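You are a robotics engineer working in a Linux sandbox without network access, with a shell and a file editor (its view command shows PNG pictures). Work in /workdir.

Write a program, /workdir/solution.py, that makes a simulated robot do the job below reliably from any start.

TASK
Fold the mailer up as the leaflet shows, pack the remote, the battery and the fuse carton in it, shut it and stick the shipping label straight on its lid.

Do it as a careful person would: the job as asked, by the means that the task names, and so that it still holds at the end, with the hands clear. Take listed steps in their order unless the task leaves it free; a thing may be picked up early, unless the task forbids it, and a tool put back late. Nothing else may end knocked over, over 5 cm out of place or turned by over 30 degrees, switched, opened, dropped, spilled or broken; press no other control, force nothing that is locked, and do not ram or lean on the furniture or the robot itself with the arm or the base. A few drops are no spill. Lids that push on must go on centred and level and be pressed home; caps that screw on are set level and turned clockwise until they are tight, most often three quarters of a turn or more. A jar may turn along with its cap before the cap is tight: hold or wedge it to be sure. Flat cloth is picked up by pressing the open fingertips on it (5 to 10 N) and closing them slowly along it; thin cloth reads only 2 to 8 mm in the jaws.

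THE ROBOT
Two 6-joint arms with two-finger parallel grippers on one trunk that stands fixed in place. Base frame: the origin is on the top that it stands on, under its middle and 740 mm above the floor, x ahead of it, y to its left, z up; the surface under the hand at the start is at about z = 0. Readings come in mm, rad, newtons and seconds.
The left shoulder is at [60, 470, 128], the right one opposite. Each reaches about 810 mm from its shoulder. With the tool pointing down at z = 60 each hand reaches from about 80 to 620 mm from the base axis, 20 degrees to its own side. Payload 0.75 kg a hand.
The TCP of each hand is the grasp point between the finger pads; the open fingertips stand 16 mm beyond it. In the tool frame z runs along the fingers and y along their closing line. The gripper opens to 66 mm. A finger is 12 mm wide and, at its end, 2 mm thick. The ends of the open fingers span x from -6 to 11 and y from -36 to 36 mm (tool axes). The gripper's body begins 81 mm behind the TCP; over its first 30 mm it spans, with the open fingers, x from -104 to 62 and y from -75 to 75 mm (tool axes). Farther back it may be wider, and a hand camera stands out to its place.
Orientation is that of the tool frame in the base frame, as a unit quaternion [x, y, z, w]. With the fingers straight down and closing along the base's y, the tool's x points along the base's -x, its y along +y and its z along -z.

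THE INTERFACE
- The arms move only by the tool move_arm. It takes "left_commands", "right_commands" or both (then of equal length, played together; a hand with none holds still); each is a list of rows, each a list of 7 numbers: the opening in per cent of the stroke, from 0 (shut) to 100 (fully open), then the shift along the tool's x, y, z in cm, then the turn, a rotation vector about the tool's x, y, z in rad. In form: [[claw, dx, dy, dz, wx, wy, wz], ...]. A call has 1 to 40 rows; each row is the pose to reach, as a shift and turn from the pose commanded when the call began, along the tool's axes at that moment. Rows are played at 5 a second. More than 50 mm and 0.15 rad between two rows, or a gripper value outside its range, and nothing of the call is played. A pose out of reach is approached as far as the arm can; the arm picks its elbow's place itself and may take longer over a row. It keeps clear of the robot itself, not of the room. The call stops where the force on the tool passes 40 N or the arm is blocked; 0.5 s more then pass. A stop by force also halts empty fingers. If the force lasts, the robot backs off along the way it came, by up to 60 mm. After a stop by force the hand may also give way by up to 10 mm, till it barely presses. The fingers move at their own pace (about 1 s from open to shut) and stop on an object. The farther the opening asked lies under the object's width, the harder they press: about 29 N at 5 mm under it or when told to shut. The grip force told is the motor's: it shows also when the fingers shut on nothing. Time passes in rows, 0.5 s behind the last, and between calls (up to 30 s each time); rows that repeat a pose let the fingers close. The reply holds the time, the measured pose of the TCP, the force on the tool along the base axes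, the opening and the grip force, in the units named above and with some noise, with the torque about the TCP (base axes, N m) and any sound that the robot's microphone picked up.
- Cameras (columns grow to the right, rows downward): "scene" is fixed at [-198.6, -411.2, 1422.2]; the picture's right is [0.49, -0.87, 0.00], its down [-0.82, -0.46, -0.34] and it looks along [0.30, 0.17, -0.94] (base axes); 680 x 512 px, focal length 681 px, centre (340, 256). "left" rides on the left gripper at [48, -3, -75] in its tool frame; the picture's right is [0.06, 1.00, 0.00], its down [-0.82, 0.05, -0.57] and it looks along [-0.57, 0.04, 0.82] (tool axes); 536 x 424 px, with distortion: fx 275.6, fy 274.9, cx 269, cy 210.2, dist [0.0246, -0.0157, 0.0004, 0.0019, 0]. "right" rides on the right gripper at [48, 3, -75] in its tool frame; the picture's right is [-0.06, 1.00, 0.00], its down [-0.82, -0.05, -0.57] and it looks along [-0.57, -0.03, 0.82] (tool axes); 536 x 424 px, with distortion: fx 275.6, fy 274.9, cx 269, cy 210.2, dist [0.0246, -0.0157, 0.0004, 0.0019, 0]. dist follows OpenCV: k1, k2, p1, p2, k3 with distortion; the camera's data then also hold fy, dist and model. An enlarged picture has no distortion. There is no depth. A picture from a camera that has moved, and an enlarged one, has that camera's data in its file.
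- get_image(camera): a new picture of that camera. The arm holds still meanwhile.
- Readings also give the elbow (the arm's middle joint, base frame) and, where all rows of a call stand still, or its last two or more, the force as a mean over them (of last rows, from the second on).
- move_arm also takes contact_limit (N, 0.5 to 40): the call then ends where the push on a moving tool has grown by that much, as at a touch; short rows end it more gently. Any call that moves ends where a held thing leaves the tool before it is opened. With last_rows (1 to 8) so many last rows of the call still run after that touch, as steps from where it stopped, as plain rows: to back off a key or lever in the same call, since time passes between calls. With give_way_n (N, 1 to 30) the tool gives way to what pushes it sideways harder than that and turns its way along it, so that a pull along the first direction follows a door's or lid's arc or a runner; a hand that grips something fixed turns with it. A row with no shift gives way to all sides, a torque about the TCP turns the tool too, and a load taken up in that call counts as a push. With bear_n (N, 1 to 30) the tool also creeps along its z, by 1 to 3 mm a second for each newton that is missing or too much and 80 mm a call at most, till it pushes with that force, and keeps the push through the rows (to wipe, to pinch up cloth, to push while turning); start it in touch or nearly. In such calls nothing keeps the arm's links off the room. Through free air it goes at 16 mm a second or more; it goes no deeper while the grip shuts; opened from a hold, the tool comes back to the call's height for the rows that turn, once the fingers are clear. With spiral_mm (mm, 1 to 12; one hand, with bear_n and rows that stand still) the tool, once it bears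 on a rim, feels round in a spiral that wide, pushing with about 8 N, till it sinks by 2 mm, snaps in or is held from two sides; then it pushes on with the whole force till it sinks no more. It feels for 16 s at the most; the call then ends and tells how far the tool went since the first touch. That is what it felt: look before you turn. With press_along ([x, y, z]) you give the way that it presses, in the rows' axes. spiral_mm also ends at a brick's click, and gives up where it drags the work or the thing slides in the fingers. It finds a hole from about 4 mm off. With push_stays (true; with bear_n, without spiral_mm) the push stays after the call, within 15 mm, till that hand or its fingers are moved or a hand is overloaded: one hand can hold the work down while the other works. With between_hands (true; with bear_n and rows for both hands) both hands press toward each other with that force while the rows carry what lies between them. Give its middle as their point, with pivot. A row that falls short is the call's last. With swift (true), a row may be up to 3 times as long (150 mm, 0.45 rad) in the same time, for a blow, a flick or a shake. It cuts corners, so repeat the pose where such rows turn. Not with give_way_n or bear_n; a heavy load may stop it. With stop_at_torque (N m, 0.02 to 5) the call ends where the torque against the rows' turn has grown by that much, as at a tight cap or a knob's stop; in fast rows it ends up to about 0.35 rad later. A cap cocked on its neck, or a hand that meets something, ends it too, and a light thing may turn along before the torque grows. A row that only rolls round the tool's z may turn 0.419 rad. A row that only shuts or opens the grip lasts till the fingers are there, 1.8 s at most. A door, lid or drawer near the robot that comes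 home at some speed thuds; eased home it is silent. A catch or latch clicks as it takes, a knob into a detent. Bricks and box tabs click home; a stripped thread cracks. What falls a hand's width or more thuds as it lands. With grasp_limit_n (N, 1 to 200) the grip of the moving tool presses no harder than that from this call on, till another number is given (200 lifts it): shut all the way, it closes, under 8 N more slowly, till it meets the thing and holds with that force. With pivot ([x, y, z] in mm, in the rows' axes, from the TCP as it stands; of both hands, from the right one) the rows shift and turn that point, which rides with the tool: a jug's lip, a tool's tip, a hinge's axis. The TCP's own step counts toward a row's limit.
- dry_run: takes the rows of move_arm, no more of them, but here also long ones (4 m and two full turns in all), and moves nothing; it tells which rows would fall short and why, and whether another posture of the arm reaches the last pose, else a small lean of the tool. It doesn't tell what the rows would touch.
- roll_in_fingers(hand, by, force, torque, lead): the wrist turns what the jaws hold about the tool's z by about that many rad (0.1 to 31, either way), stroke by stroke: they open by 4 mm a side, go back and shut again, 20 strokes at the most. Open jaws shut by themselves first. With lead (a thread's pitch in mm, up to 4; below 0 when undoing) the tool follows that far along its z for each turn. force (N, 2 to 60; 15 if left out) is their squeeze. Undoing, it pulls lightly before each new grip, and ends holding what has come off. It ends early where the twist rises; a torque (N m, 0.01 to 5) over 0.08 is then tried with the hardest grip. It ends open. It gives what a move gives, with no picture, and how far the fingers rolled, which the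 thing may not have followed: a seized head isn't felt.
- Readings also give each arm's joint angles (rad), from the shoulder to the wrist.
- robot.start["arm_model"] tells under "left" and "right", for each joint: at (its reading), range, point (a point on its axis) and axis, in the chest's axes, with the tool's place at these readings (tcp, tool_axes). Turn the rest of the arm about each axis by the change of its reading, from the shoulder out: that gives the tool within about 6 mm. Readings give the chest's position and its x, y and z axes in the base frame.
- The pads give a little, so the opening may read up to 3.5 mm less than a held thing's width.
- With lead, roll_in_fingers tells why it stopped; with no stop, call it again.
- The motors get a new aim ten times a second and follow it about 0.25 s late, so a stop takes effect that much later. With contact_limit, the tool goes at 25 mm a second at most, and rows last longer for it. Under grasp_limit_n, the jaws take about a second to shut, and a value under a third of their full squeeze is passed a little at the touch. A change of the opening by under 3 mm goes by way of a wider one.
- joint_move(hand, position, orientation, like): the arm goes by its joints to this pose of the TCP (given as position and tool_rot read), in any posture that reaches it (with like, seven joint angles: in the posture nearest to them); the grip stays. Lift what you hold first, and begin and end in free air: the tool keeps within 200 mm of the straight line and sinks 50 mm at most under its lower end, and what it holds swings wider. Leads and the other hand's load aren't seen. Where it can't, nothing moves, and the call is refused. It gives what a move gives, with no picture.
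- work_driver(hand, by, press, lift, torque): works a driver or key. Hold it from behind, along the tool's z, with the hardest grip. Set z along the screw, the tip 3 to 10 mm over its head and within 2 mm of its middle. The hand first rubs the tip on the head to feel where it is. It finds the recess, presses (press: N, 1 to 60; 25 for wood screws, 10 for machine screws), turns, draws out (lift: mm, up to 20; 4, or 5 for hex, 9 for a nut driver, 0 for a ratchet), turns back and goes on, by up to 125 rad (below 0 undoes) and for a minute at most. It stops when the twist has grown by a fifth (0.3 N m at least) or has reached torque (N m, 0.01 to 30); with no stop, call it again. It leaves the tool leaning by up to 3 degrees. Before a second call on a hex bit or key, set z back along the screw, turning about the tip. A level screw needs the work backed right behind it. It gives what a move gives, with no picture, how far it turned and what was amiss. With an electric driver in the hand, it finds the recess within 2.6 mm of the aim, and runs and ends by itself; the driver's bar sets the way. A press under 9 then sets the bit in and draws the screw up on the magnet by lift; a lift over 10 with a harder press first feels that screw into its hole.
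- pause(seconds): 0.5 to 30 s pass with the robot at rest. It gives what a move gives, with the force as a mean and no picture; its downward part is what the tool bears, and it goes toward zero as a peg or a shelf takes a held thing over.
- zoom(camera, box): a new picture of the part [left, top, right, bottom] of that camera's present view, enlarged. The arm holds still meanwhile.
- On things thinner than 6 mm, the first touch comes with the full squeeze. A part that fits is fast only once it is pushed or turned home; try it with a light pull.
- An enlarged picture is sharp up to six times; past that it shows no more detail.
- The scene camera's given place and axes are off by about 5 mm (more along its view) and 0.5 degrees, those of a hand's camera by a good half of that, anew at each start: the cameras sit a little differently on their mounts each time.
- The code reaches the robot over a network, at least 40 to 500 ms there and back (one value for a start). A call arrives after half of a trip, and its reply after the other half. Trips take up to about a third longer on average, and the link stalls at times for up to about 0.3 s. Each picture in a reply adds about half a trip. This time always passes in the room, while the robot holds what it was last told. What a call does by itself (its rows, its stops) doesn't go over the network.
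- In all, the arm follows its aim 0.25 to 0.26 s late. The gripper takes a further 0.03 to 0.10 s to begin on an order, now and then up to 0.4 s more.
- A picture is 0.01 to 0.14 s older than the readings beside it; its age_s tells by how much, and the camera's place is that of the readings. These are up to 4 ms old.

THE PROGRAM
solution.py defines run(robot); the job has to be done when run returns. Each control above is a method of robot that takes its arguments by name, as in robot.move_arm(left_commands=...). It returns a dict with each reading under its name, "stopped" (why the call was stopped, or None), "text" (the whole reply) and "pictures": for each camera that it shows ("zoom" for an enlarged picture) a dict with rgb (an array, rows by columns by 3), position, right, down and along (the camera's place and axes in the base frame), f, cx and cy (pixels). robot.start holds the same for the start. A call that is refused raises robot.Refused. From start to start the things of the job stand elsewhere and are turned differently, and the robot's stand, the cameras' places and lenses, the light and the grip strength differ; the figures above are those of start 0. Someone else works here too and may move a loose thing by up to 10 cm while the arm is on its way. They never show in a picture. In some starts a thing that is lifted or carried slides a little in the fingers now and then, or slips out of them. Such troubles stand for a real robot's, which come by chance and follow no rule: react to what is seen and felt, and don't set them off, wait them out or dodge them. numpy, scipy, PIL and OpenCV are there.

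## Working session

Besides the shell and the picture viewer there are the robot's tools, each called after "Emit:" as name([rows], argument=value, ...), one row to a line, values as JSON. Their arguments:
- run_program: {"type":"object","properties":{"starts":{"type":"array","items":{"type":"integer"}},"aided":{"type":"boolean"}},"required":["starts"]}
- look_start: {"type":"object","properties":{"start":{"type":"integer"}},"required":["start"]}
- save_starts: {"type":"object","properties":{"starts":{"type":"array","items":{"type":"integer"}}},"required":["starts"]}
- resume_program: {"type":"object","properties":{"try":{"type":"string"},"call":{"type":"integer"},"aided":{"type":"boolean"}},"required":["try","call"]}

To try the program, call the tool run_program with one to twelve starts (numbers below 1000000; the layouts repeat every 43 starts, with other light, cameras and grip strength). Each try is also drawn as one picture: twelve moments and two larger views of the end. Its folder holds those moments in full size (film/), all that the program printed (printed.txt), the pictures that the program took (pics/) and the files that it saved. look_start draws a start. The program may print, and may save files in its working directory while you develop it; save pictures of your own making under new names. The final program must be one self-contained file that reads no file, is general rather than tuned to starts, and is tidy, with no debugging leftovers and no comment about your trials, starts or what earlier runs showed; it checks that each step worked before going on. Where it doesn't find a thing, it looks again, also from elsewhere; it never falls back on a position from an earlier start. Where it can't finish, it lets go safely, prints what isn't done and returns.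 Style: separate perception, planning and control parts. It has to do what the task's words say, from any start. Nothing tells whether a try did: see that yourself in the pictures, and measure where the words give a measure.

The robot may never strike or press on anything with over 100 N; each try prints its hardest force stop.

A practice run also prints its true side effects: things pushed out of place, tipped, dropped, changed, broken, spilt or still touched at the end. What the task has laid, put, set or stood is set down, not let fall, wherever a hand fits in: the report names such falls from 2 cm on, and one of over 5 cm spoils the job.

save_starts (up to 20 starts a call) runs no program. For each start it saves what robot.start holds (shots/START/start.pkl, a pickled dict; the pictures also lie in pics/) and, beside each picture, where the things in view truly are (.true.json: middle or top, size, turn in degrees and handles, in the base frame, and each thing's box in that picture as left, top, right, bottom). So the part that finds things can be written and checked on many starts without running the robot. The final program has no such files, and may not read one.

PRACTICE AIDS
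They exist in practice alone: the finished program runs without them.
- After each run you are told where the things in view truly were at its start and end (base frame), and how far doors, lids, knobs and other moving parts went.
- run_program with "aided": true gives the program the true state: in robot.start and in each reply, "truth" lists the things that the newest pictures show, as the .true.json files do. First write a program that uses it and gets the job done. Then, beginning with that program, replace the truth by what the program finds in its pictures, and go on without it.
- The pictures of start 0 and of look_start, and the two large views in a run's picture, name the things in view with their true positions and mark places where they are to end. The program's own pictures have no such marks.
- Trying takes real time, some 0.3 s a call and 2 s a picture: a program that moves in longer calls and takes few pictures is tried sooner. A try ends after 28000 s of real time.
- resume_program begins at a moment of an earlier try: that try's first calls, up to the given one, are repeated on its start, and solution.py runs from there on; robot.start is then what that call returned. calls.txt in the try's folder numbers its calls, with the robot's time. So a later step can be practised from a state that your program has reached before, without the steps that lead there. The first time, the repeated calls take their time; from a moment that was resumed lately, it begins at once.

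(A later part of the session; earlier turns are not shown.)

```bash
cd /workdir; cat src/50_job.py
```

```text
# ======================================================================
# The job: look, do the next step, look whether it worked
# ======================================================================
class Job:
    TRIES = 4

    def __init__(self, robot):
        self.rig, self.tries, self.rounds = Rig(robot), Counter(), []
        self.mailer = self.label = self.fixed = self.load = self.pinch = None
        self.items, self.packed, self.views = {}, {}, []

    def count(self, *what, most=TRIES):
        self.tries[what] += 1
        if self.tries[what] > most:
            raise CannotGoOn('this kept failing: ' + ' '.join(what).replace('_', ' '))

    def persist(self, stage):
        """Does a stage. After a blocked move the hands get clear, and the stage goes on from what is seen then."""
        while True:
            with suppress(Blocked):
                return stage()
            self.count('move the hands', most=6)
            with suppress(Blocked):
                self.get_clear()
                if self.fixed:
                    self.observe(self.mailer)

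    def get_clear(self):
        with suppress(Blocked):
            if self.load:
                self.set_down(*self.load)
        self.rig.let_go()

    @property
    def room(self):
        return furnish(self.fixed, self.items, self.label)

    def go_home(self):
        self.rig.move({hand: [HOME.on_side_of(hand).placed(self.station)] for hand in HANDS}, FAST, 0.73, by_joints=True)

    @property
    def from_home(self):
        station = self.station
        return max(np.linalg.norm(self.rig[hand].aim.frame.p - HOME.on_side_of(hand).placed(station).frame.p) for hand in HANDS)

    @property
    def station(self):
        """The frame nearest to the mailer's in which both hands have room to stand by."""
        here = pose_of(self.mailer.frame)
        poses = np.r_[[here], STATIONS] if abs(wrap(here[2] - BEST_STATION[2])) < 0.7 else STATIONS
        slack = self.fixed.slack({hand: [HOME.on_side_of(hand)] for hand in HANDS}, poses)
        return on_table(*poses[np.argmin(np.linalg.norm((poses - here)[:, :2], axis=1) + np.abs(poses[:, 2] - BEST_STATION[2])
                                         + 50 * np.maximum(-5 - slack, 0))])

    # ---- Looking
    def look_from(self, ways, frame):
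        views = []
        for w in ways:
            self.rig.move({hand: [w.on_side_of(hand).placed(frame)] for hand in HANDS}, FAST, learn=0.4 * (w is not HOME))
            views += [self.rig.look(hand) for hand in HANDS]
        return views

    def calibrate(self, views):
        """Learns the arms' errors from views of the flat mailer, and with them its exact place."""
        rig = self.rig
        self.rounds.append([])
        for _ in range(2):
            found = [(view, locate_camera(view, self.mailer.frame)) for view in views]
            self.rounds[-1] = [(view.hand, view.q, *place) for view, place in found if place]
            models, shift = fit_arms(self.rounds, {hand: rig[hand].mount for hand in HANDS})
            self.mailer = Mailer(shift @ self.mailer.frame)
            for hand, arm in rig.arms.items():
                arm.model, arm.aim = models[hand], Way(models[hand].frame(arm.wanted), arm.aim.opening)
            for view in views:
                view.frame = rig[view.hand].camera(view.q)
            if len(self.rounds[-1]) > 0.8 * len(views):
                break

    def survey(self):
        """Finds the mailer, the items, the label and the free table."""
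        rig, middle = self.rig, on_table(*BEST_STATION)
        views, overviews = [], []
        for w in SURVEY:
            views += self.look_from([w], middle)
            if w in (SURVEY[0], SURVEY[-1]):
                overviews.append(rig.overview())
        for hand, arm in rig.arms.items():
            arm.mount = fit_mount([view for view in views if view.hand == hand], arm.mount, STROKE)
        for view in views:
            rig.hide_fingers(view)
        blank = next(filter(None, map(find_blank, overviews + [rig.scene] + views)), None)
        if blank is None:
            raise CannotGoOn('the mailer is not to be seen')
        self.mailer = Mailer(blank)
        self.calibrate(views)
        located = next(filter(None, (locate_camera(view, self.mailer.frame, 0.15) for view in overviews)), None)
        for view in overviews + [rig.scene] if located else ():
            view.frame = located[0]
        views += overviews
        self.items = {name: self.search(name, views) for name in ITEMS}
        self.label = self.search('label', views + [rig.scene])
        self.fixed = rig.room = fixtures(clear_table(views + [rig.scene]), self.mailer, self.items, self.label)

    def search(self, name, views, near=None, not_at=()):
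        """A thing's rough frame; more views from elsewhere are added till it shows."""
        for w in [None, *WIDE_SURVEY]:
            if w:
                self.go_home()
                views += self.look_from([w], on_table(*BEST_STATION)) + [self.rig.overview()]
                self.go_home()
            frame = search_thing(views, name, near, not_at)
            if frame:
                return frame
        raise CannotGoOn(f'the {name} is not to be seen')

    def look_closely(self, hand, name, rough, height, camera):
        """A thing's exact frame, or None, from a hand's camera over where it was last seen."""
        viewpoint = best_viewpoint(with_mailer(self.room, self.mailer), hand, rough.p, height, camera)
        if np.linalg.norm(viewpoint.frame.p - self.rig[hand].frame.p) > 200:
            self.rig.swing(hand, near_shoulder(hand, viewpoint, 220))
        self.rig.swing(hand, viewpoint)
        return find_thing(self.rig.look(hand), name, rough.p)

    def withdraw(self, hand):
        aim = self.rig[hand].aim
        self.rig.move({hand: [aim.but(max(110 - aim.frame.p[2], 0)), near_shoulder(hand, aim, 220)]}, FAST)
        self.go_home()

    def observe(self, expected):
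        """Sees from both hands where the mailer stands and how far its creases are folded."""
        before, self.mailer = self.mailer, expected
        for _ in range(3):
            if self.from_home > 30:
                self.go_home()
            self.views = [self.rig.look(hand) for hand in HANDS]
            self.mailer, doubt = fit_mailer(self.views, expected.changed(self.mailer.frame), before)
            if doubt < SURE and self.from_home < 45:
                return
            if doubt > SURE and before.angles['front'] < WALL_STILL_UP:
                self.mailer = before = before.changed(find_blank(self.rig.overview()))
        if doubt > 4 * SURE:
            raise CannotGoOn('the mailer is not to be made out')

    # ---- Items
    def find_item(self, name):
        """Looks at an item from closer and closer, till it is where it was last seen. Gives the best grip on it."""
        height, close, missed, hand = FAR_LOOK, CLOSE_LOOK, [], None
        while True:
            self.count('look at the', name, most=24)
            last = self.items[name]
            hand, frame, *_ = best_item_grip(with_mailer(self.room, self.mailer), name, last, hand)
            seen = self.look_closely(hand, name, frame, height, frame.yaw / DEG + 90)
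            if seen:
                self.items[name] = seen = seen if np.cos(seen.yaw - frame.yaw) > 0 else seen @ HALF_TURN
                grip = best_item_grip(with_mailer(self.room, self.mailer), name, seen, hand)
                if grip[0] != hand:
                    self.withdraw(hand)
                elif height == close and np.linalg.norm(seen.p - last.p) < 15 and grip[1] is seen:
                    return grip
            elif height < FAR_LOOK:
                close += 20
            else:
                self.withdraw(hand)
                missed_before = [place for place in missed if np.linalg.norm(place - last.p) < 20]
                missed.append(last.p)
                self.items[name] = self.search(name, [self.rig.overview()], missed[0], missed_before)
            height = close if seen else FAR_LOOK

    def pick_up(self, name):
        """Grips an item and lifts it a little. Gives the hand, the item's frame on the table and the hand's lean."""
        rig, squeeze, failed = self.rig, ITEMS[name][0] - 5, 0
        while True:
            self.count('pick up the', name, most=9)
            hand, frame, lean, slack = self.find_item(name)
            grip = item_grip(name, lean).placed(frame)
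            if not rig.has_room(hand, [grip.but(35), grip]):
                slack = -np.inf
            if slack < 4 * failed and self.nudge(hand, name, slack - 12 * failed):
                continue
            rig.perform([({hand: [grip.but(35)]}, dict(speed=FAST, learn=0.4, by_joints=True)), ({hand: [grip]}, dict(speed=60, within=8)),
                         ({hand: [grip.but(0, squeeze)]}, {}), ({hand: [grip.but(32, squeeze)]}, dict(speed=100))])
            if self.holds(hand, name):
                self.load = hand, name, lean, frame
                return hand, frame, lean
            failed += 1
            if rig[hand].aim.opening == squeeze and rig[hand].width > squeeze + 1:
                rig.perform([({hand: [grip.but(2, squeeze)] + [grip.but(2)] * 3 + [grip.but(60)]}, dict(speed=100))])

    def nudge(self, looking, name, slack):
        """Pushes an item out of a tight spot, unless that is tighter still than gripping it there."""
        options = nudges(with_mailer(self.room, self.mailer), name, self.items[name])[3 * self.tries['nudge the', name]:]
        if options[0][0] < 4 * slack:
            return False
        self.count('nudge the', name, most=6)
        self.withdraw(looking)
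        _, hand, ways, pushed = next((option for option in options[:40] if self.rig.has_room(*option[1:3])), options[0])
        self.rig.perform([({hand: [near_shoulder(hand, ways[0], 220), ways[0]]}, dict(speed=FAST, by_joints=True)), ({hand: ways[1:]}, dict(speed=70))])
        self.withdraw(hand)
        self.items[name] = pushed
        return True

    def holds(self, hand, name):
        return -4.2 < self.rig[hand].width - ITEMS[name][0] < 3

    def set_down(self, hand, name, lean, place):
        grip = item_grip(name, lean).but(opening=ITEMS[name][0] - 5).placed(place)
        self.rig.move({hand: [grip.but(30)]})
        with suppress(Blocked):
            self.rig.move({hand: [grip.but(0.5)]}, speed=60)
        self.items[name], self.load = place, None
        self.rig.move({hand: [self.rig[hand].aim.but(opening=grip.opening + 20)]})
        self.withdraw(hand)

    def clear_items(self, wanted):
        """Sets aside the items that lie where these points have to go."""
        for name in self.items:
            if self.room.only(name).gaps(wanted).min() < 14:
                hand, frame, lean = self.pick_up(name)
                place = parking_place(with_mailer(self.room, self.mailer), name, hand, frame, lean, wanted[wanted[:, 2] < 35])
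                self.set_down(hand, name, lean, place)

    def put_in(self, name):
        """Carries an item into the box. Gives its place there if the hand kept hold of it all the way."""
        rig, place = self.rig, packing_place(name, self.packed)
        hand, origin, lean = self.pick_up(name)
        way_in, down, way_out = ([w.placed(self.mailer.frame) for w in ways] for ways in packing_ways(name, hand, lean, place))
        lifted = near_shoulder(hand, rig[hand].aim, 110)
        rig.move({hand: [lifted]})
        rig.swing(hand, way_in[0])
        if not self.holds(hand, name):
            self.load = None
            return None
        try:
            rig.move({hand: way_in[1:]}, learn=0.3)
            rig.move({hand: down[:1]}, speed=90, learn=0.3, within=8)
            rig.move({hand: down[1:]}, speed=40)
        except Blocked:
            rig.move({hand: way_in[::-1]})
            rig.swing(hand, lifted)
            return self.set_down(hand, name, lean, origin)
        held, self.load = self.holds(hand, name), None
        rig.move({hand: way_out[:1]})
        rig.move({hand: way_out[1:]})
        return place if held else None

    def pack(self):
        fixed = self.room.without(*ITEMS)
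        if not self.packed:
            self.slide_to(best_station(fixed, last_steps(fixed, self.mailer, self.items, self.label)), 25)
        while self.items:
            name = next(iter(self.items))
            self.count('pack the', name)
            place = self.put_in(name)
            self.observe(self.mailer)
            place = find_in_box(self.views, self.mailer, name) or place
            if place:
                self.packed[name] = place
                del self.items[name]
        self.mailer.done.add('packed')

    # ---- Folding
    def slide_to(self, goal, within=12):
        """Moves the mailer to a pose, after the items that are in its way or in that of the coming steps."""
        while np.linalg.norm(wrap((pose_of(self.mailer.frame) - goal) / (1000, 1000, 1)) * (1000, 1000, 150)) > within:
            self.count('slide the mailer', most=20)
            mailer, flat = self.mailer, self.mailer.angles['front'] < WALL_STILL_UP
            path = slide_path(self.room, mailer, goal)
            fixed = self.room.without(*ITEMS)
            end, moves = cage(fixed, path) if flat else tow(fixed, mailer, path)
            if end < 1:
                return
            later = [carried(swept(choices[0]), goal[None])[0] for choices, _ in coming_steps(mailer, 9 * flat)]
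            self.clear_items(np.concatenate([*carried(mailer.points(), path), *(swept(ways) for ways, _ in moves), *later]))
            self.rig.perform(moves)
            self.observe(mailer.changed(on_table(*path[end])))

    def set_up(self):
        """Brings the flat mailer to where both arms can work on it, and calibrates them there."""
        self.go_home()
        self.slide_to(best_station(self.room.without(*ITEMS), coming_steps(self.mailer)))
        pose = pose_of(self.station)[None]
        ways = [w for w in CLOSE_SURVEY if w is HOME or self.room.slack({hand: [w.on_side_of(hand)] for hand in HANDS}, pose)[0] > 0]
        self.calibrate(self.look_from(ways, self.station))

    def best_plan(self, pose):
        fixed = self.room.without(*ITEMS)
        return max(((fixed.slack(plan.ways(), pose[None])[0], plan) for plan in next_plans(self.mailer)), key=lambda pair: pair[0])

    def do_step(self, step):
        slack, plan = self.best_plan(pose_of(self.mailer.frame))
        if slack < 0 and step is not press_lid and self.mailer.angles['lid'] < 30:
            goal = best_station(self.room.without(*ITEMS), coming_steps(self.mailer))
            if self.best_plan(goal)[0] > slack + 5:
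                self.slide_to(goal)
                slack, plan = self.best_plan(pose_of(self.mailer.frame))
        self.count(step.__name__, plan.hand)
        was_up = self.mailer.angles['outer', SIDE[plan.hand]] > SIDE_UP
        self.clear_items(self.mailer.frame(swept(plan.ways())))
        self.rig.clicks = 0
        made = self.rig.perform(plan.moves, self.mailer.frame)
        unheard = step is roll_side and self.rig.clicks < 2
        self.observe(self.mailer.changed(None, plan.result, plan.done if made and not unheard else ()))
        if unheard and self.mailer.angles['outer', SIDE[plan.hand]] > SIDE_UP and was_up:
            self.mailer = self.mailer.changed(None, plan.result, plan.done)

    def fold(self):
        while step := next_step(self.mailer)[0]:
            self.do_step(step)

    # ---- The label
    def find_label(self):
        """Looks at the label closely. Gives the hand that did."""
        while True:
            self.count('look at the label', most=8)
            hand = min(HANDS, key=lambda hand: np.linalg.norm(self.label.p - SHOULDER[hand]))
            seen = self.look_closely(hand, 'label', self.label, 100 + 10 * self.tries['look at the label',], -90 * SIDE[hand])
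            if seen:
                self.label = seen
                return hand
            self.withdraw(hand)
            self.label = self.search('label', [self.rig.overview()], self.label.p)

    def peel(self):
        """Pinches the label's free end and draws it off the feeder."""
        rig, refused = self.rig, []
        while True:
            looking = self.find_label()
            for _, hand, grip, turns in label_options(self.room, self.label, self.mailer):
                near, pinch, off = ([w.placed(self.label) for w in ways] for ways in peel_label(*grip))
                if (hand, grip) not in refused and rig.has_room(hand, near + pinch + off):
                    break
            else:
                raise CannotGoOn('no hand can get at the label')
            if hand != looking:
                self.withdraw(looking)
            try:
                rig.swing(hand, near[0].but(20))
                rig.move({hand: near}, learn=0.4, within=7)
                break
            except Blocked:
                refused.append((hand, grip))
                rig.let_go()
                self.withdraw(hand)
        self.pinch = hand, grip, turns
        rig.move({hand: pinch}, speed=35)
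        rig.move({hand: off}, speed=40)
        rig.move({hand: [off[-1].but(50)]})

    def label_slip(self, hand, grip):
        """Shows the hand to the other's camera. Gives how the label has slipped in the fingers, or None if it isn't seen."""
        rig, box = self.rig, self.mailer.frame
        shown, expected = show_label(hand, *grip[1:])
        rig.swing(hand, shown.but(20).placed(box), shown.placed(box))
        expected = rig[hand].frame @ shown.frame.inverse() @ expected
        seen = SLABS['label'].fit(rig.look(OTHER[hand]), expected, (12, 6, 3))
        return seen and seen.inverse() @ expected

    def label_on_lid(self):
        """The label's frame on the lid, as seen from where it should be, or None."""
        target = self.mailer.frame @ label_place(self.mailer.angles)
        found = next(filter(None, (SLABS['label'].fit(view, target, (14, 7, 3)) for view in self.views)), None)
        return found and target.inverse() @ found

    def stick(self):
        """Lays the label on the lid; again and lower, if it clings to the finger."""
        while not self.label_on_lid():
            if not self.pinch:
                self.peel()
            hand, grip, turns = self.pinch
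            slip, laid = self.label_slip(hand, grip), self.tries['lay the label',]
            if not slip:
                lying = search_thing([self.rig.overview()], 'label', self.label.p)
                if lying and np.linalg.norm(lying.p - self.label.p) < 30:
                    self.pinch = None
                    self.go_home()
                    continue
                if laid:
                    break
            self.count('lay the label')
            plan, box = label_plan(self.mailer, hand, grip, turns, slip or Frame()), self.mailer.frame.shifted(-1.5 * laid * UP)
            self.rig.swing(hand, plan.ways()[hand][0].but(30).placed(box))
            self.rig.perform(plan.moves, box)
            self.observe(self.mailer)
        self.go_home()
        self.mailer.done.add('label laid')

    def inspect(self):
        label = self.label_on_lid()
        if not label or abs(label.yaw) > 5 * DEG:
            raise CannotGoOn('the label is not seen to lie straight on the lid')


def run(robot):
    job = Job(robot)
    stages = [(job.survey, 'finding the things'), (job.set_up, 'placing the mailer'), (job.fold, 'folding the mailer'),
              (job.pack, 'packing the items'), (job.fold, 'shutting the lid'), (job.stick, 'sticking the label on'),
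              (job.fold, 'pressing the label down'), (job.inspect, 'checking the parcel')]
    for i, (stage, _) in enumerate(stages):
        try:
            job.persist(stage)
        except (CannotGoOn, robot.Refused) as reason:
            print(f'Stopped: {reason}. Not done: {", ".join(name for _, name in stages[i:])}.')
            job.get_clear()
            return
```

```bash
cd /workdir; sed -n '/ pack$/,$p' runs/042_start185/out.txt | grep -v '^   dry' | cut -c1-200; grep -n '^   dry' runs/042_start185/out.txt | head -8 | cut -c1-200; cat src/36_handling.py
```

```text
@243 pack
  label (14, ('right', (60, 0, 180), 0))
  slide to [315.  30. -83.]
  #252 626s (310,30,-82.7) d(-0,-5,0.3) 
  #254 saw remote err(-1,-0,0.2)
  #256 saw remote err(-1,-0,0.2)
  #271 662s (312,30,-83.0) d(-0,1,-0.3) 
  in box remote (-49,6,-177.0)
  #274 saw battery err(2,-1,1.5)
  #276 saw battery err(2,-2,0.5)
  nudge battery -41
   >> 320 ["left hand out of reach, approached as far as the arm can: row 24 (row 24: the arm would meet the robot's body; short by 11.0 mm and 0.0 rad)"]
   >> 321 ["left hand out of reach, approached as far as the arm can: row 1 (row 1: the arm would meet the robot's body; short by 5.0 mm and 0.0 rad)"]
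   >> 322 ["left hand out of reach, approached as far as the arm can: row 1 (row 1: the arm would meet the robot's body; short by 18.0 mm and 0.035 rad)"]
   >> 323 ["left hand out of reach, approached as far as the arm can: row 1 (row 1: the arm would meet the robot's body; short by 28.0 mm and 0.035 rad)"]
   >> 324 ["left hand out of reach, approached as far as the arm can: row 1 (row 1: the arm would meet the robot's body; short by 8.0 mm and 0.035 rad)"]
  #331 saw battery err(1,2,4.0)
  #333 saw battery err(1,-2,-0.5)
  nudge battery -40
   >> 377 ["left hand out of reach, approached as far as the arm can: row 15 (row 15: the arm would meet the robot's body; short by 4.0 mm and 0.0 rad)"]
   >> 379 ["left hand out of reach, approached as far as the arm can: row 1 (row 1: the arm would meet the robot's body; short by 14.0 mm and 0.035 rad)"]
   >> 380 ["left hand out of reach, approached as far as the arm can: row 1 (row 1: the arm would meet the robot's body; short by 24.0 mm and 0.035 rad)"]
  #387 saw battery err(1,2,3.5)
  #389 saw battery err(1,-2,-0.7)
  nudge battery -42
   >> 433 ["left hand out of reach, approached as far as the arm can: row 21 (row 21: the arm would meet the robot's body; short by 7.0 mm and 0.0 rad)"]
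   >> 434 ["left hand out of reach, approached as far as the arm can: row 1 (row 1: the arm would meet the robot's body; short by 18.0 mm and 0.035 rad)"]
   >> 435 ["left hand out of reach, approached as far as the arm can: row 1 (row 1: the arm would meet the robot's body; short by 28.0 mm and 0.035 rad)"]
   >> 436 ["left hand out of reach, approached as far as the arm can: row 1 (row 1: the arm would meet the robot's body; short by 7.0 mm and 0.035 rad)"]
  #442 saw battery NONE
  #448 saw battery err(1,-2,0.6)
  #450 saw battery err(2,-2,0.3)
  nudge battery -42
   >> 494 ["left hand out of reach, approached as far as the arm can: row 23 (row 23: the arm would meet the robot's body; short by 4.0 mm and 0.0 rad)"]
   >> 495 ["left hand out of reach, approached as far as the arm can: row 1 (row 1: the arm would meet the robot's body; short by 9.0 mm and 0.0 rad)"]
   >> 496 ["left hand out of reach, approached as far as the arm can: row 1 (row 1: the arm would meet the robot's body; short by 13.0 mm and 0.0 rad)"]
   >> 497 ["left hand out of reach, approached as far as the arm can: row 1 (row 1: the arm would meet the robot's body; short by 25.0 mm and 0.035 rad)"]
   >> 498 ["left hand out of reach, approached as far as the arm can: row 1 (row 1: the arm would meet the robot's body; short by 16.0 mm and 0.035 rad)"]
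  #505 saw battery err(2,-2,0.5)
  #507 saw battery err(2,-2,0.4)
  nudge battery -41
   >> 551 ["left hand out of reach, approached as far as the arm can: row 16 (row 16: the arm would meet the robot's body; short by 11.0 mm and 0.0 rad)"]
   >> 552 ["left hand out of reach, approached as far as the arm can: row 1 (row 1: the arm would meet the robot's body; short by 13.0 mm and 0.0 rad)"]
   >> 553 ["left hand out of reach, approached as far as the arm can: row 1 (row 1: the arm would meet the robot's body; short by 26.0 mm and 0.035 rad)"]
   >> 554 ["left hand out of reach, approached as far as the arm can: row 1 (row 1: the arm would meet the robot's body; short by 17.0 mm and 0.035 rad)"]
  GET CLEAR None
END 882s real 1859s F89 B83 L-20 T-7 oR90 rR81 iR99 beR90 feR90 wR88 oL90 rL83 iL97 beL90 feL90 wL94 | rem[-51   7  11] -0 t0 bat[-428  -71    8] -62 t0 fus[-364   57    8] 151 t0 shi[ 295 -176   75] 
59:   dry 277 row 4, 5 (row 4: the arm would meet the robot's body; short by 18.0 mm and 0.0 rad; no clear posture r
61:   dry 280 row 5, 6 (row 5: the arm would meet the robot's body; short by 23.0 mm and 0.0 rad; another posture of
62:   dry 281 row 3, 4, 5, 6 (row 3: the arm would meet the robot's body; short by 20.0 mm and 0.0 rad; another post
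63:   dry 282 row 5, 6 (row 5: the arm would meet the robot's body; short by 23.0 mm and 0.0 rad; another posture of
64:   dry 283 row 4, 5 (row 4: the arm would meet the robot's body; short by 23.0 mm and 0.0 rad; another posture of
65:   dry 284 row 3, 4, 5, 6 (row 3: the arm would meet the robot's body; short by 20.0 mm and 0.0 rad; another post
66:   dry 285 row 11, 12, 13, 14 (row 11: the arm would meet the robot's body; short by 19.0 mm and 0.0 rad; another
67:   dry 286 row 11, 12, 13, 14 (row 11: the arm would meet the robot's body; short by 19.0 mm and 0.0 rad; another
# ---- Looking round, and handling the items and the label
SURVEY = [way((250, -150, 260), (5, 0), -90, STROKE), way((165, 0, 165), (25, -20), -35, STROKE), HOME,
          way((160, 40, 160), (15, 15), 35, STROKE), way((270, 70, 270), (5, 0), 90, STROKE)]
CLOSE_SURVEY = [way((150, -30, 100), (20, -25), -35, STROKE), way((135, 40, 90), (3, -6), -6, STROKE),
                way((160, 130, 120), (15, 28), 35, STROKE), way((190, 20, 100), (31, 5), 0, STROKE), HOME]
WIDE_SURVEY = [way((u, v, 285), camera=camera, opening=STROKE)
               for u, v, camera in ((250, -150, -90), (420, 60, -90), (200, -120, 45), (270, 70, 90))]
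FAR_LOOK, CLOSE_LOOK = 170, 90


def near_shoulder(hand, goal, height):
    """A way on the line from the shoulder to the goal, close enough in for the arm to swing round freely."""
    out = (goal.frame.p - SHOULDER[hand])[:2]
    return Way(Frame((*(SHOULDER[hand][:2] + unit(out) * np.clip(np.linalg.norm(out), 270, 330)), height), goal.frame.R), goal.opening)


def with_mailer(room, mailer):
    points = mailer.frame(mailer.points())
    for name, low, high in (('walls', 12, 80), ('lid', 80, 260)):
        some = points[(points[:, 2] > low) & (points[:, 2] <= high)]
        if len(some):
            room = room.adding(name, map_discs(some, 6), some[:, 2].max())
    return room


def item_grip(name, lean):
    return way((0, 0, 6), (0, -lean), 90, ITEMS[name][0] + 16)


def spare(room, hand, ways):
    """The mm to spare for a hand that may come close to things."""
    return min(room.gaps(swept({hand: ways})).min() - 3, reach_slack({hand: ways})[0])


def best_item_grip(room, name, item, ready=None):
    """The hand for an item, the item's frame turned to suit it, its lean, and the mm to spare. A ready hand is favoured."""
    def merit(option):
        hand, frame, lean, slack = option
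        return (min(slack, 16) + min(slack, 60) / 30 - lean / 3 - np.linalg.norm(item.p - SHOULDER[hand]) / 100
                + 7 * (hand == ready and frame is item))

    return max(((hand, frame, lean, spare(room.without(name), hand, [item_grip(name, lean).but(up).placed(frame) for up in (0, 40)]))
                for hand, frame, lean in product(HANDS, (item, item @ HALF_TURN), (10, 19))), key=merit)


def nudges(room, name, item):
    """Pushes that bring an item toward where it can be gripped, as (merit, hand, ways, its frame by then), the best first."""
    options, others = [], room.without(name)
    for quarter, length in product(range(4), (60, 110)):
        along = (item.R @ rot_z(quarter * np.pi / 2))[:, 0]
        pushed = item.shifted(length * along)
        gain = min(best_item_grip(room, name, pushed)[3], 30) - length / 10
        free = others.gaps(pushed(along_edges(rectangle(ITEMS[name]), 10)[0])).min()
        for hand, lean, camera, aside in product(HANDS, (-36, -20, 5, 22, 38), (90, 0, -90), (0, -12, 12)):
            x, y, _ = SHOULDER[hand] - item.p
            start = item.p - along * ITEMS[name][quarter % 2] / 2 + 5 * UP + aside * np.cross(along, UP)
            ways = [way(start + along * by + UP * up, unit((x, y)) * lean, np.arctan2(y, x) / DEG + camera)
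                    for by, up in ((-12 - abs(lean) / 2, 45), (-12 - abs(lean) / 2, 0), (length - 5, 0), (length - 15, 45))]
            slack = spare(others, hand, ways)
            options.append((gain + 3 * min(slack, free, 6) + min(slack, 25) - abs(lean) / 10 - abs(aside), hand, ways, pushed))
    return sorted(options, key=lambda option: -option[0])


def best_viewpoint(room, hand, point, height, camera):
    """A way from which the hand's camera sees the point clear of the fingers, turned as nearly as can be as asked."""
    def viewpoint(bearing, lean):
        R = hand_axes(unit((SHOULDER[hand] - point)[:2]) * lean, bearing)
        return Way(Frame(point + R @ (0.1 * height + 12, 0, -height), R), STROKE)

    def merit(option):
        return min(room.slack({hand: [viewpoint(*option)]})[0], AMPLE) - abs(option[0] - camera) / 30 - abs(option[1]) / 10

    return viewpoint(*max(product(camera + np.arange(-180, 180, 30), (0, 15, 30, -15, -28)), key=merit))


def parking_place(room, name, hand, item, lean, wanted):
    """A frame for an item that is clear of the points where room is wanted, and can be got to in a straight line."""
    here = pose_of(item)
    poses = here + corners(np.arange(-300, 301, 20), np.arange(-300, 301, 20), np.arange(-60, 61, 30) * DEG)
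    others, outline = room.without(name), along_edges(rectangle(ITEMS[name]), 20)[0]
    ways = {hand: [item_grip(name, lean)]}
    clear = Room().adding('wanted', map_discs(wanted, 12), 100).gaps(carried(outline, poses)).min(1)
    slack = [others.slack(ways, poses, outline), clear - 20]
    slack += [others.slack({hand: [item_grip(name, lean).but(40)]}, here + (poses - here) * share, outline + UP * 40) + 10
              for share in (0.25, 0.5, 0.75)]
    score = np.minimum(np.min(slack, 0), 20) - np.linalg.norm((poses - here) * (1, 1, 40), axis=1) / 25
    return on_table(*poses[score.argmax()])


def packing_place(name, packed):
    """An item's frame in the box: as far as can be from those in it already, or on top of them if there is no room."""
    half = ITEMS[name][0] / 2
    places = np.arange(half - 75, 76 - half)
    spans = [frame(rectangle(ITEMS[other]))[:, 0] for other, frame in packed.items()]
    gaps = np.min([200 - places, *(np.maximum(span.min() - places, places - span.max()) - half for span in spans)], 0)
    return Frame((places[gaps.argmax()], 2, CARD + ITEMS[name][2] * (gaps.max() < 0)))


def packing_ways(name, hand, lean, place):
    """The ways into the box, down to the place, and out. Near a side wall the hand tilts, so that its fingers clear it."""
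    (u, v, _), (width, length, _) = place.p, ITEMS[name]
    tilt = -np.sign(u) * np.interp(abs(u) + width / 2, (52, 75), (0, 18)) * DEG
    put = item_grip(name, lean).but(opening=width - 5).placed(place @ Frame(UP * (0.5 + abs(np.sin(tilt)) * width / 2), rot_y(tilt)))
    over = [Way(Frame(p, put.frame.R), put.opening) for p in ((0.6 * u, -55, 114), (0.6 * u, v, 104))]
    way_in = [way((200, -70, 125), (5, -12), 90, put.opening).on_side_of(hand), *over]
    down = [put.placed(Frame((-0.3 * u, 0, 26))), put.but(8), put]
    # A long item goes against the back wall, to leave room for the tuck flap.
    down.append(put.placed(Frame((0, 7 * (length > 80), 0))))
    loose = down[-1].but(opening=width + 6).placed(Frame((9 * tilt, 0, 0)))
    return way_in, down, [w.but(opening=loose.opening) for w in (loose, down[0], *way_in[::-1])]


LABEL_SPOT = 15, 187, 0
LABEL_GRIPS = {(bend, s * skew, camera) for (bend, skew), s, camera in
               product(((75, 0), (70, 25), (60, 0), (55, 25), (52, 45), (50, 65), (35, 65)), (1, -1), (0, 180))}


def label_pinch(skew):
    """Where on the label the fingers pinch, turned so that the hand comes from -y."""
    return on_table(12 * np.sin(skew * DEG), FEEDER_LIP - 5 - 6 * abs(np.sin(skew * DEG)), skew * DEG)


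def peel_label(bend, skew, camera):
    """Ways in the label's frame: to its free end, under it to bend it up and pinch it, and off the feeder."""
    lip = Frame((0, FEEDER_LIP, 0))
    pinch = lip @ Frame(R=rot_x(-bend * DEG)) @ lip.inverse() @ label_pinch(skew) @ way((0, 0, 0), (0, -90), camera).frame
    touching = min(18 / np.tan((bend - 6.5) * DEG) - LABEL[1] / 2 - FEEDER_LIP, -10)

    def lower_tip(y, z, opening, x=0):
        return Way(pinch.shifted(vec(x, y, z) + rot_x(-bend * DEG) @ UP * opening / 2), opening)

    before, aside = (-16, 34 * np.sign(skew)) if abs(skew) > 50 else (-30, 0)
    return ([lower_tip(before, z, 60, aside) for z in (60, -20)],
            [lower_tip(*spot) for spot in ((touching, -18, 60), (0.8 * touching, -11, 50), (0.45 * touching, -4, 40))]
            + [lower_tip(0, 0, opening) for opening in (30, 22, 14, 7, 0, 0)],
            [lower_tip(10, 21, 0), lower_tip(35, 76, 0)])


def show_label(hand, skew, camera):
    """The way that shows the held label to the other hand, and the frame in which the label should then be."""
    in_hand = (label_pinch(skew) @ way((0, 0, 0), (0, -90), camera).frame).inverse()
    ways = [way((20, 0, 170), (18, 0), bearing).on_side_of(hand) for bearing in (70, -70)]
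    shown = min(ways, key=lambda w: (w.frame @ in_hand).R[0, 2] * SIDE[hand])
    return shown, shown.frame @ in_hand


OFF_LID = way((200, 0, 150), (25, 5), -90)


def label_place(angles):
    """The label's frame on the shut lid, in the mailer's frame."""
    return Frame(panel_frame('lid', angles)(LABEL_SPOT))


def hold_lid(plan, target, worker, crossing=False):
    """The helper holds the lid down beside the label's place, while the worker comes near. Gives its way back."""
    pin = way((68, target.p[1] + 28 * crossing, target.p[2] - 1), (28, 36) if crossing else (40, 16), -90)
    plan.go(worker, [OFF_LID, pin.but(30)])
    plan.hold(pin, 14)
    return [pin, pin.but(30), OFF_LID]


def lay_label(plan, target, held_at, camera):
    """Lets the label's far end touch the lid, lays it back, and peels the finger off its glue."""
    free, sideways = LABEL[1] / 2 - held_at.p[1], (target @ held_at).R[0, 1]

    def lower_tip(z, ahead, slope, opening=0):
        # The label bends only across its length, however it is held.
        R = rot_x(-slope) @ held_at.R @ hand_axes((0, -90), camera)
        z = max(z, 6 - min(np.concatenate(both_fingers(FINGER[:8], 0)) @ R[2]))
        point = held_at.p * (1, 1, 0) + (0, z * np.tan(first / 2) + ahead, z) + rot_x(-slope) @ UP * opening / 2
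        return Way(target @ Frame(point, R), opening).on_side_of(plan.hand)

    first, laid, last = (vec(48, 48, 56) + vec(14, 32, 36) * sideways ** 2) * DEG
    touching = free * np.sin(first)
    way_back = hold_lid(plan, target, [lower_tip(free + 45, -25, first)], sideways * SIDE[plan.hand] > 0.2)
    plan.go([lower_tip(touching + 10, -5, first)], learn=0.4)
    plan.go([lower_tip(touching, 0, first), lower_tip(0.6 * touching, 1.5, first), lower_tip(0, 4, laid)], speed=40)
    plan.go([lower_tip(0, 4, slope, opening) for slope, opening in ((laid, 8), (laid, 16), (last, 24))]
            + [lower_tip(9, -38, last, 24), lower_tip(38, -60, last, 24)], speed=40)
    plan.go([lower_tip(70, -80, last, 24), lower_tip(130, -110, first, 24)])
    plan.go(helper=way_back, speed=FAST)


def press_label(plan, angles):
    """Dabs the label down all over."""
    def dab(u, v, up=0, force=0):
        return way(target((u, v, up)) * (SIDE[plan.hand], 1, 1), (20, 0), 90, push=-UP * force)

    target = label_place(angles)
    way_back = hold_lid(plan, target, [OFF_SIDE.but(20), dab(0, 30, 60)])
    plan.go([dab(0, 30, 12)], learn=0.3)
    plan.go([dab(u, v, *how) for v, u in product(np.linspace(34, -34, 8), (-15, 15))
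             for how in ((7, 0), (0, 0), (-1, 7), (-1, 7), (7, 0))], speed=150)
    plan.done.add('label pressed')
    plan.leave([dab(15, -34, 50), OFF_SIDE.but(20)], way_back)


def clear_of_box(ways):
    return (np.abs(np.concatenate([w.frame(GRIPPER_WIRE) for w in ways])) - (99, 66, 75)).max(1).min()


def hands_apart(plan):
    """About the least gap between the hands at the ends of a plan's moves."""
    now, gaps = {hand: HOME.on_side_of(hand) for hand in HANDS}, []
    for ways, _ in plan.moves:
        now.update({hand: some[-1] for hand, some in ways.items()})
        gaps.append(np.linalg.norm(now['left'].points()[:, None] - now['right'].points(), axis=-1).min())
    return min(gaps)


def label_plan(mailer, hand, grip, turns, slip=Frame()):
    plan, (_, skew, camera) = Plan(hand), grip
    lay_label(plan, label_place(mailer.angles) @ on_table(0, 0, turns * np.pi), slip @ label_pinch(skew), camera)
    return plan


def label_options(room, label, mailer, movable=False):
    """Ways to take the label and stick it on, as (merit, hand, grip, half turns on the lid), the best first."""
    options, around = [], with_mailer(room, mailer)
    for hand, grip in product(HANDS, LABEL_GRIPS):
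        near, pinch, off = ([w.placed(label) for w in ways] for ways in peel_label(*grip))
        slack = min(around.without('feeder').slack({hand: near + pinch[-1:] + off})[0],
                    around.gaps(np.concatenate([w.frame(GRIPPER_WIRE) for w in near + pinch])).min() - 8)
        for turns in (0, 1) if slack > -30 else ():
            plan = label_plan(mailer, hand, grip, turns)
            laying = room.slack(plan.ways(), STATIONS[::37] if movable else pose_of(mailer.frame)[None]).max()
            least = min(slack, laying, hands_apart(plan) - 15, clear_of_box(plan.ways()[hand]), AMPLE)
            options.append((least - abs(grip[1]) / 8 - max(grip[0] - 60, 0) / 3 - 2 * turns, hand, grip, turns))
    return sorted(options, reverse=True)


def last_steps(room, mailer, items, label):
    """As coming_steps, for all that follows the folding: shutting, labelling and packing."""
    shut = mailer.changed(on_table(*BEST_STATION), {'back': 90, 'lid': 90, 'tuck': 90})
    options = label_options(room, label, shut, movable=True)
    choices = [[label_plan(shut, *option[1:]).ways() for option in options if option[0] > options[0][0] - 2.5]]
    for name, item in items.items():
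        hand, _, lean, _ = best_item_grip(room, name, item)
        choices.append([{hand: packing_ways(name, hand, lean, packing_place(name, {}))[0]}])
    steps = list(coming_steps(mailer.changed(done=['packed', 'label laid'])))
    return steps[:1] + [(some, mailer.points()) for some in choices if some] + steps[1:]
```

```bash
cd /workdir; cat src/30_planning.py
```

```text
# ======================================================================
# Planning: ways for the hands, and the room that they need
# ======================================================================
JOINT_LOW, JOINT_HIGH = vec(-3.0, -1.7, -3.0, -2.95, 0.2, -2.95), vec(3.0, 1.2, 2.95, 2.95, 2.15, 2.95)
REACH = 600
AMPLE = 14  # mm to spare beyond which more is no better
FAST = 235
DOWN = np.diag([1., -1, -1])
MIRROR = vec(-1, 1, 1)


class Way:
    """A point on a hand's way: its frame, the opening in mm, and the force in N to push with."""

    def __init__(self, frame, opening, push=(0, 0, 0)):
        self.frame, self.opening, self.push = frame, opening, vec(*push)

    def but(self, up=0, opening=None, push=(0, 0, 0)):
        return Way(self.frame.shifted(UP * up), self.opening if opening is None else opening, push)

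    def placed(self, frame):
        return Way(frame @ self.frame, self.opening, frame.R @ self.push)

    def on_side_of(self, hand):
        if hand == 'right':
            return self
        return Way(Frame(self.frame.p * MIRROR, MIRROR[:, None] * self.frame.R * (1, -1, 1)), self.opening, self.push * MIRROR)

    def points(self):
        return self.frame(np.concatenate([GRIPPER_WIRE, *both_fingers(FINGER_WIRE, self.opening)]))


def hand_axes(lean, camera):
    """The axes of a hand that leans toward (x, y) by so many degrees, with its camera on the side of this bearing."""
    return rot(vec(-lean[1], lean[0], 0) * DEG) @ rot_z(camera * DEG) @ DOWN


def way(point, lean=(0, 0), camera=0, opening=0, finger=(0, 0), push=(0, 0, 0)):
    """The way that puts the middle of the fingertips at a point, or else the tip that lies toward `finger`."""
    R = hand_axes(lean, camera)
    return Way(Frame(vec(*point) - R[:, 1] * np.sign(R[:2, 1] @ finger) * opening / 2, R), opening, push)


HOME = way((230, 15, 250), (10, 0), 0, STROKE)
BESIDE = way((170, -70, 150), (10, -4), 0, 40)


class Plan:
    """A step's moves in the mailer's frame. The worker's and the helper's ways each have +u on their own side."""

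    def __init__(self, hand, done=()):
        self.hand, self.moves, self.result, self.done = hand, [], {}, set(done)
        self.worker = self.helper = self.pin = HOME

    def go(self, worker=(), helper=(), brace=0, **how):
        """Adds a move. With `brace`, the helper leans against that share of the worker's push."""
        if brace:
            helper = [self.pin.but(push=self.pin.push + brace * w.push * (1, -1, 0)) for w in worker]
        self.worker, self.helper = [self.worker, *worker][-1], [self.helper, *helper][-1]
        ways = {hand: [w.on_side_of(hand) for w in ways]
                for hand, ways in ((self.hand, worker), (OTHER[self.hand], helper)) if ways}
        self.moves.append((ways, how))

    def hold(self, spot, force):
        """The helper, from above this spot, pins it down."""
        self.pin = spot.but(push=spot.push - UP * force)
        self.go(helper=[spot.but(12)], learn=0.4)
        self.go(helper=[spot.but(push=self.pin.push * share) for share in (0, 0.5, 1)], speed=50, within=9)

    def leave(self, worker=(), helper=()):
        self.go([*worker, HOME], [*helper, HOME], speed=FAST)

    def expect(self, angles):
        self.result.update(as_seen_by(self.hand, angles))

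    def ways(self):
        return {hand: [w for ways, _ in self.moves for w in ways.get(hand, ())] for hand in HANDS}


def pose_of(frame):
    return vec(*frame.p[:2], frame.yaw)


def carried(points, poses):
    """The points as each pose (x, y, yaw) on the table carries them."""
    flat = (points[:, 0] + 1j * points[:, 1]) * np.exp(1j * poses[:, 2:]) + poses[:, :1] + 1j * poses[:, 1:2]
    return np.stack(np.broadcast_arrays(flat.real, flat.imag, points[:, 2]), -1)


def undersides(points, cell=12):
    """Of the points over each small square of the table, the lowest."""
    points = points[points[:, 2].argsort()]
    return points[np.unique((points[:, :2] // cell) @ (1, 1000), return_index=True)[1]]


def swept(ways):
    return undersides(np.concatenate([w.points() for some in ways.values() for w in some]))


def reach_slack(ways, poses=np.zeros((1, 3))):
    """For each pose of the ways' frame, about how many mm the arms have to spare in reach and joint range."""
    slack = np.full(len(poses), np.inf)
    for hand, some in ways.items():
        frames = [w.frame @ Frame(-TIP) for w in some]
        tcp = Frame(carried(np.array([f.p for f in frames]), poses), rot_z(poses[:, 2:]) @ np.array([f.R for f in frames]))
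        q, wrist = inverse(hand, tcp), tcp.p - tcp.R[..., 2] * WRIST_TO_TCP - SHOULDER[hand]
        q = np.unwrap(q, axis=1)
        slack = np.min([slack, REACH - np.linalg.norm(wrist, axis=-1).max(1),
                        150 * np.minimum(q - JOINT_LOW, JOINT_HIGH - q).min((1, 2))], 0)
    return slack


class Room:
    """What stands on the table: for each thing its height and every place's distance from it."""
    MARGIN = 12

    def __init__(self, things=()):
        self.things = dict(things)

    def adding(self, name, covered, height):
        outside, inside = (cv2.distanceTransform(mask.astype('u1'), cv2.DIST_L2, 5) for mask in (~covered, covered))
        return Room({**self.things, name: (height, (np.minimum(outside, 1000) - inside) * MAP_STEP)})

    def without(self, *names):
        return Room({name: thing for name, thing in self.things.items() if name not in names})

    def only(self, *names):
        return Room({name: self.things[name] for name in names if name in self.things})

    def gaps(self, points):
        cells = np.moveaxis(map_cells(points), -1, 0)[::-1]
        gaps = np.full(points.shape[:-1], 500.0)
        for height, distance in self.things.values():
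            near = points[..., 2] < height + 60
            found = map_coordinates(distance, cells[:, near], order=1, mode='nearest')
            gaps[near] = np.minimum(gaps[near], np.maximum(found, points[near][:, 2] - height))
        return gaps

    def cleared(self, way):
        """The way, shifted no more than it takes to keep the hand off things."""
        if self.gaps(way.points()).min() > self.MARGIN:
            return way
        shifts = corners(np.arange(-75, 76, 15), np.arange(-75, 76, 15), [0])
        gaps = np.minimum(self.gaps(way.points() + shifts[:, None]).min(1), self.MARGIN)
        return way.placed(Frame(shifts[np.argmax(gaps - np.linalg.norm(shifts, axis=1) / 2)]))

    def slack(self, ways, poses=np.zeros((1, 3)), also=np.zeros((0, 3))):
        """For each pose of the ways' frame, the mm to spare for the arms, and for further points that go along."""
        gaps = self.gaps(carried(undersides(np.r_[swept(ways), also]), poses)).min(1)
        return np.minimum(gaps - self.MARGIN, reach_slack(ways, poses))


def fixtures(clear, mailer, items, label):
    """The room without the loose things: whatever is neither clear table nor one of them counts as tall."""
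    known = clear | map_area(mailer.frame(SLABS['blank'].points), 25) | map_area(feeder_outline(label), 40) | map_discs(BASES, 175)
    for name, frame in items.items():
        known |= map_area(frame(rectangle(ITEMS[name])), 30)
    tall = cv2.morphologyEx((~known).astype('u1'), cv2.MORPH_OPEN, np.ones((7, 7))) > 0
    room = Room().adding('tall', tall | map_discs([MAST], 50), 1000)
    for name, radius, height in (('plates', 117, 25), ('bases', 108, 140), ('shoulders', 96, 200), ('upper arms', 68, 380)):
        room = room.adding(name, map_discs(BASES, radius), height)
    return room


def furnish(room, items, label):
    room = room.adding('feeder', map_area(feeder_outline(label)) | map_area(label(rectangle(LABEL))), FEEDER[2])
    for name, frame in items.items():
        room = room.adding(name, map_area(frame(rectangle(ITEMS[name]))), ITEMS[name][2])
    return room


# ---- Where the mailer should stand, and how it gets there
BEST_STATION = vec(300, 0, -90 * DEG)
STATIONS = BEST_STATION + corners(np.arange(-60, 61, 15), np.arange(-165, 166, 15), np.arange(-35, 36, 7) * DEG)


def coming_steps(mailer, count=9):
    """For each of the next steps, the ways to choose from, and points on the mailer as it should be by then."""
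    for later in range(count):
        plans = next_plans(mailer)
        if later and next_step(mailer)[0] is break_side:
            del plans[1:]
        if plans:
            yield [plan.ways() for plan in plans], mailer.points()
            mailer = mailer.changed(None, plans[0].result, plans[0].done)


def best_station(room, steps):
    """The pose with room for the first of the steps and, as far as can be, for those after it."""
    poses = STATIONS
    score = -np.linalg.norm((poses - BEST_STATION) * (1, 1, 300), axis=1) / 40
    for later, (choices, points) in enumerate(steps):
        slack = np.minimum(np.max([room.slack(ways, poses, points) for ways in choices], 0), AMPLE)
        if later:
            score += 0.8 ** later * (np.maximum(slack, 0) + 20 * (slack > 3))
        else:
            good = slack > slack.max() - 8
            poses, score = poses[good], (score + 2 * slack)[good]
    return poses[score.argmax()]


def slide_path(room, mailer, goal):
    """Poses that take the mailer to the goal, well clear of what is fixed and if possible of the items."""
    start, middle = pose_of(mailer.frame), vec(0, 50, 0)
    points = undersides(mailer.points(), 20) - middle
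    fixed, loose = room.without(*ITEMS), room.only(*ITEMS)
    turn, tries = wrap(goal[2] - start[2]), []
    for by in [turn] + [turn - np.sign(turn) * 2 * np.pi] * int(abs(turn) > 2):
        ends = np.array([start, (*goal[:2], start[2] + by)])
        ends[:, :2] = carried(middle[None], ends)[:, 0, :2]
        share = np.linspace(0, 1, 12 + int(abs(by) * 9))
        waves = np.sin(np.pi * share[:, None] * np.arange(1, 6))

        def path(x):
            return np.linspace(*ends, len(share)) + waves @ x.reshape(-1, 3) / (1, 1, 250)

        def misfit(x):
            moved = carried(points, path(x))
            return np.r_[np.maximum(30 - fixed.gaps(moved).min(1), 0), 0.1 * np.maximum(30 - loose.gaps(moved).min(1), 0),
                         0.2 * (np.diff(path(x), axis=0) * (1, 1, 250)).ravel()]

        fit = least_squares(misfit, np.zeros(15), x_scale=30, max_nfev=20)
        tries.append((fit.cost, path(fit.x)))
    poses = min(tries, key=lambda t: t[0])[1]
    return np.c_[carried(-middle[None], poses)[:, 0, :2], poses[:, 2]]


# Inner corners of the flat mailer: where a fingertip is set down, and where it then lodges.
NOOKS = {'behind': ((164, 75, 0), (153.5, 64.5, 0)), 'before': ((164, -75, 0), (153.5, -64.5, 0)),
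         'tuck': ((101, 254, 0), (90, 246, 0)), 'thumb': ((0, -137, 0), (0, -123, 0))}
NOOK_PAIRS = [('behind', 'before'), ('tuck', 'before'), ('behind', 'thumb'), ('tuck', 'thumb')]


def arms_apart(tips):
    """For rows of places of both hands, how far each is from the other arm, seen from above."""
    gaps = []
    for hand in HANDS:
        arm, to = ((tips[h] - SHOULDER[hand])[:, :2] for h in (hand, OTHER[hand]))
        share = np.clip((arm * to).sum(1) / (arm * arm).sum(1), 0, 1)
        gaps.append(np.linalg.norm(to - arm * share[:, None], axis=1))
    return np.min(gaps, 0)


def run_length(slack):
    """The last index up to which there is room, and the least slack till then."""
    end = np.argmax(np.r_[slack, -1] < 0) - 1
    return end, slack[:end + 1].min(initial=AMPLE)


def nook_posture(room, hand, track):
    """The axes in which a hand can follow a nook farthest, and its slack along the track."""
    options = []
    x, y, _ = SHOULDER[hand] - track[:12, 1].mean(0)
    # A fingertip that is pushed outward over the table digs in when it is near its shoulder.
    outward = (track[:, 1] - SHOULDER[hand])[:, :2] @ (1, 1j)
    heading = np.diff(np.r_[track[:1, 0], track[:, 1]], axis=0)[:, :2] @ (1, 1j)
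    glide = np.abs(outward) - 305 * np.cos(np.angle(heading / outward))
    for lean, veer, camera in product((16, 5), (0, -35, 35), (90, -90)):
        bearing = np.arctan2(y, x) / DEG + veer
        tip = way((0, 0, 0), rot_z(bearing * DEG)[:2, 0] * lean, bearing + camera)
        slack = np.min([glide, *(room.slack({hand: [tip]}, track[:, lodged]) for lodged in (0, 1))], 0)
        options.append((run_length(slack), tip.frame.R, slack))
    return max(options, key=lambda option: option[0])[1:]


def cage(room, path):
    """How far along the path two fingertips in facing nooks can take the flat mailer, and the moves for that."""
    tracks = {(nook, s): carried(np.array(NOOKS[nook]) * (s, 1, 1), path) for nook, s in product(NOOKS, (1, -1))}
    postures = {(hand, nook): nook_posture(room, hand, tracks[nook]) for hand, nook in product(HANDS, tracks)}

    def merit(nooks):
        apart = arms_apart({hand: tracks[nook][:, 1] for hand, nook in nooks.items()})
        return run_length(np.min([apart - 195, *(postures[pair][1] for pair in nooks.items())], 0))

    def tip(hand, i, lodged, push=(0, 0, 0)):
        return Way(Frame(tracks[nooks[hand]][i, lodged], postures[hand, nooks[hand]][0]), 0, push)

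    def entering(hand):
        outside, lodged = tracks[nooks[hand]][0]
        drag = 4.3 * unit(lodged - outside) - 5 * UP
        return ([tip(hand, 0, 0).but(up) for up in (7, 3, 1)] + [tip(hand, 0, 0, -3 * UP)]
                + [tip(hand, 0, 0, drag), tip(hand, 0, 1, drag), pressing(hand, 0)])

    def pressing(hand, i):
        own, other = (tracks[nooks[h]][:, 1] for h in (hand, OTHER[hand]))
        return tip(hand, i, 1, 3.5 * unit(other[i] - own[i]) + 4.7 * unit(np.gradient(own, axis=0)[i]) * (0 < i < end) - 5 * UP)

    nooks = max((dict(zip(hands, zip(pair, (s, -s)))) for pair, s, hands in product(NOOK_PAIRS, (1, -1), (HANDS, HANDS[::-1]))), key=merit)
    end = merit(nooks)[0]
    return end, [({hand: [tip(hand, 0, 0).but(130)] for hand in HANDS}, dict(speed=FAST, learn=0.5, by_joints=True)),
                 ({hand: [tip(hand, 0, 0).but(16)] for hand in HANDS}, dict(speed=FAST, learn=0.4)),
                 ({hand: entering(hand) for hand in HANDS}, dict(speed=35)),
                 ({hand: [pressing(hand, i) for i in range(1, end + 1)] for hand in HANDS}, dict(speed=90)),
                 ({hand: [tip(hand, end, 1).but(up) for up in (0, 3, 8, 130)] for hand in HANDS}, {})]


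def tow(room, mailer, path):
    """The path's end, and the moves that take the mailer there by its standing front wall."""
    options = []
    for hand in HANDS:
        def grip(i, angle, up, opening):
            return wall_grip(angle, 40).but(up, opening).on_side_of(hand).placed(on_table(*path[i]))

        front, aside = mailer.angles['front'], BESIDE.on_side_of(hand)
        moves = [([aside.placed(mailer.frame), grip(0, front, 45, 40), grip(0, front, 0, 40)], dict(speed=FAST, learn=0.3)),
                 ([grip(0, 88, 0, 20)], {}), ([grip(0, 88, 0, 0)], {}),
                 ([grip(i, 88, 1, 0) for i in range(len(path))], dict(speed=80, turn=0.25)),
                 ([grip(-1, 88, 0, 30)], {}), ([grip(-1, 88, 45, 30), aside.placed(on_table(*path[-1]))], dict(speed=FAST))]
        options.append((room.slack({hand: [w for ways, _ in moves for w in ways]})[0], [({hand: ways}, how) for ways, how in moves]))
    return len(path) - 1, max(options, key=lambda option: option[0])[1]
```

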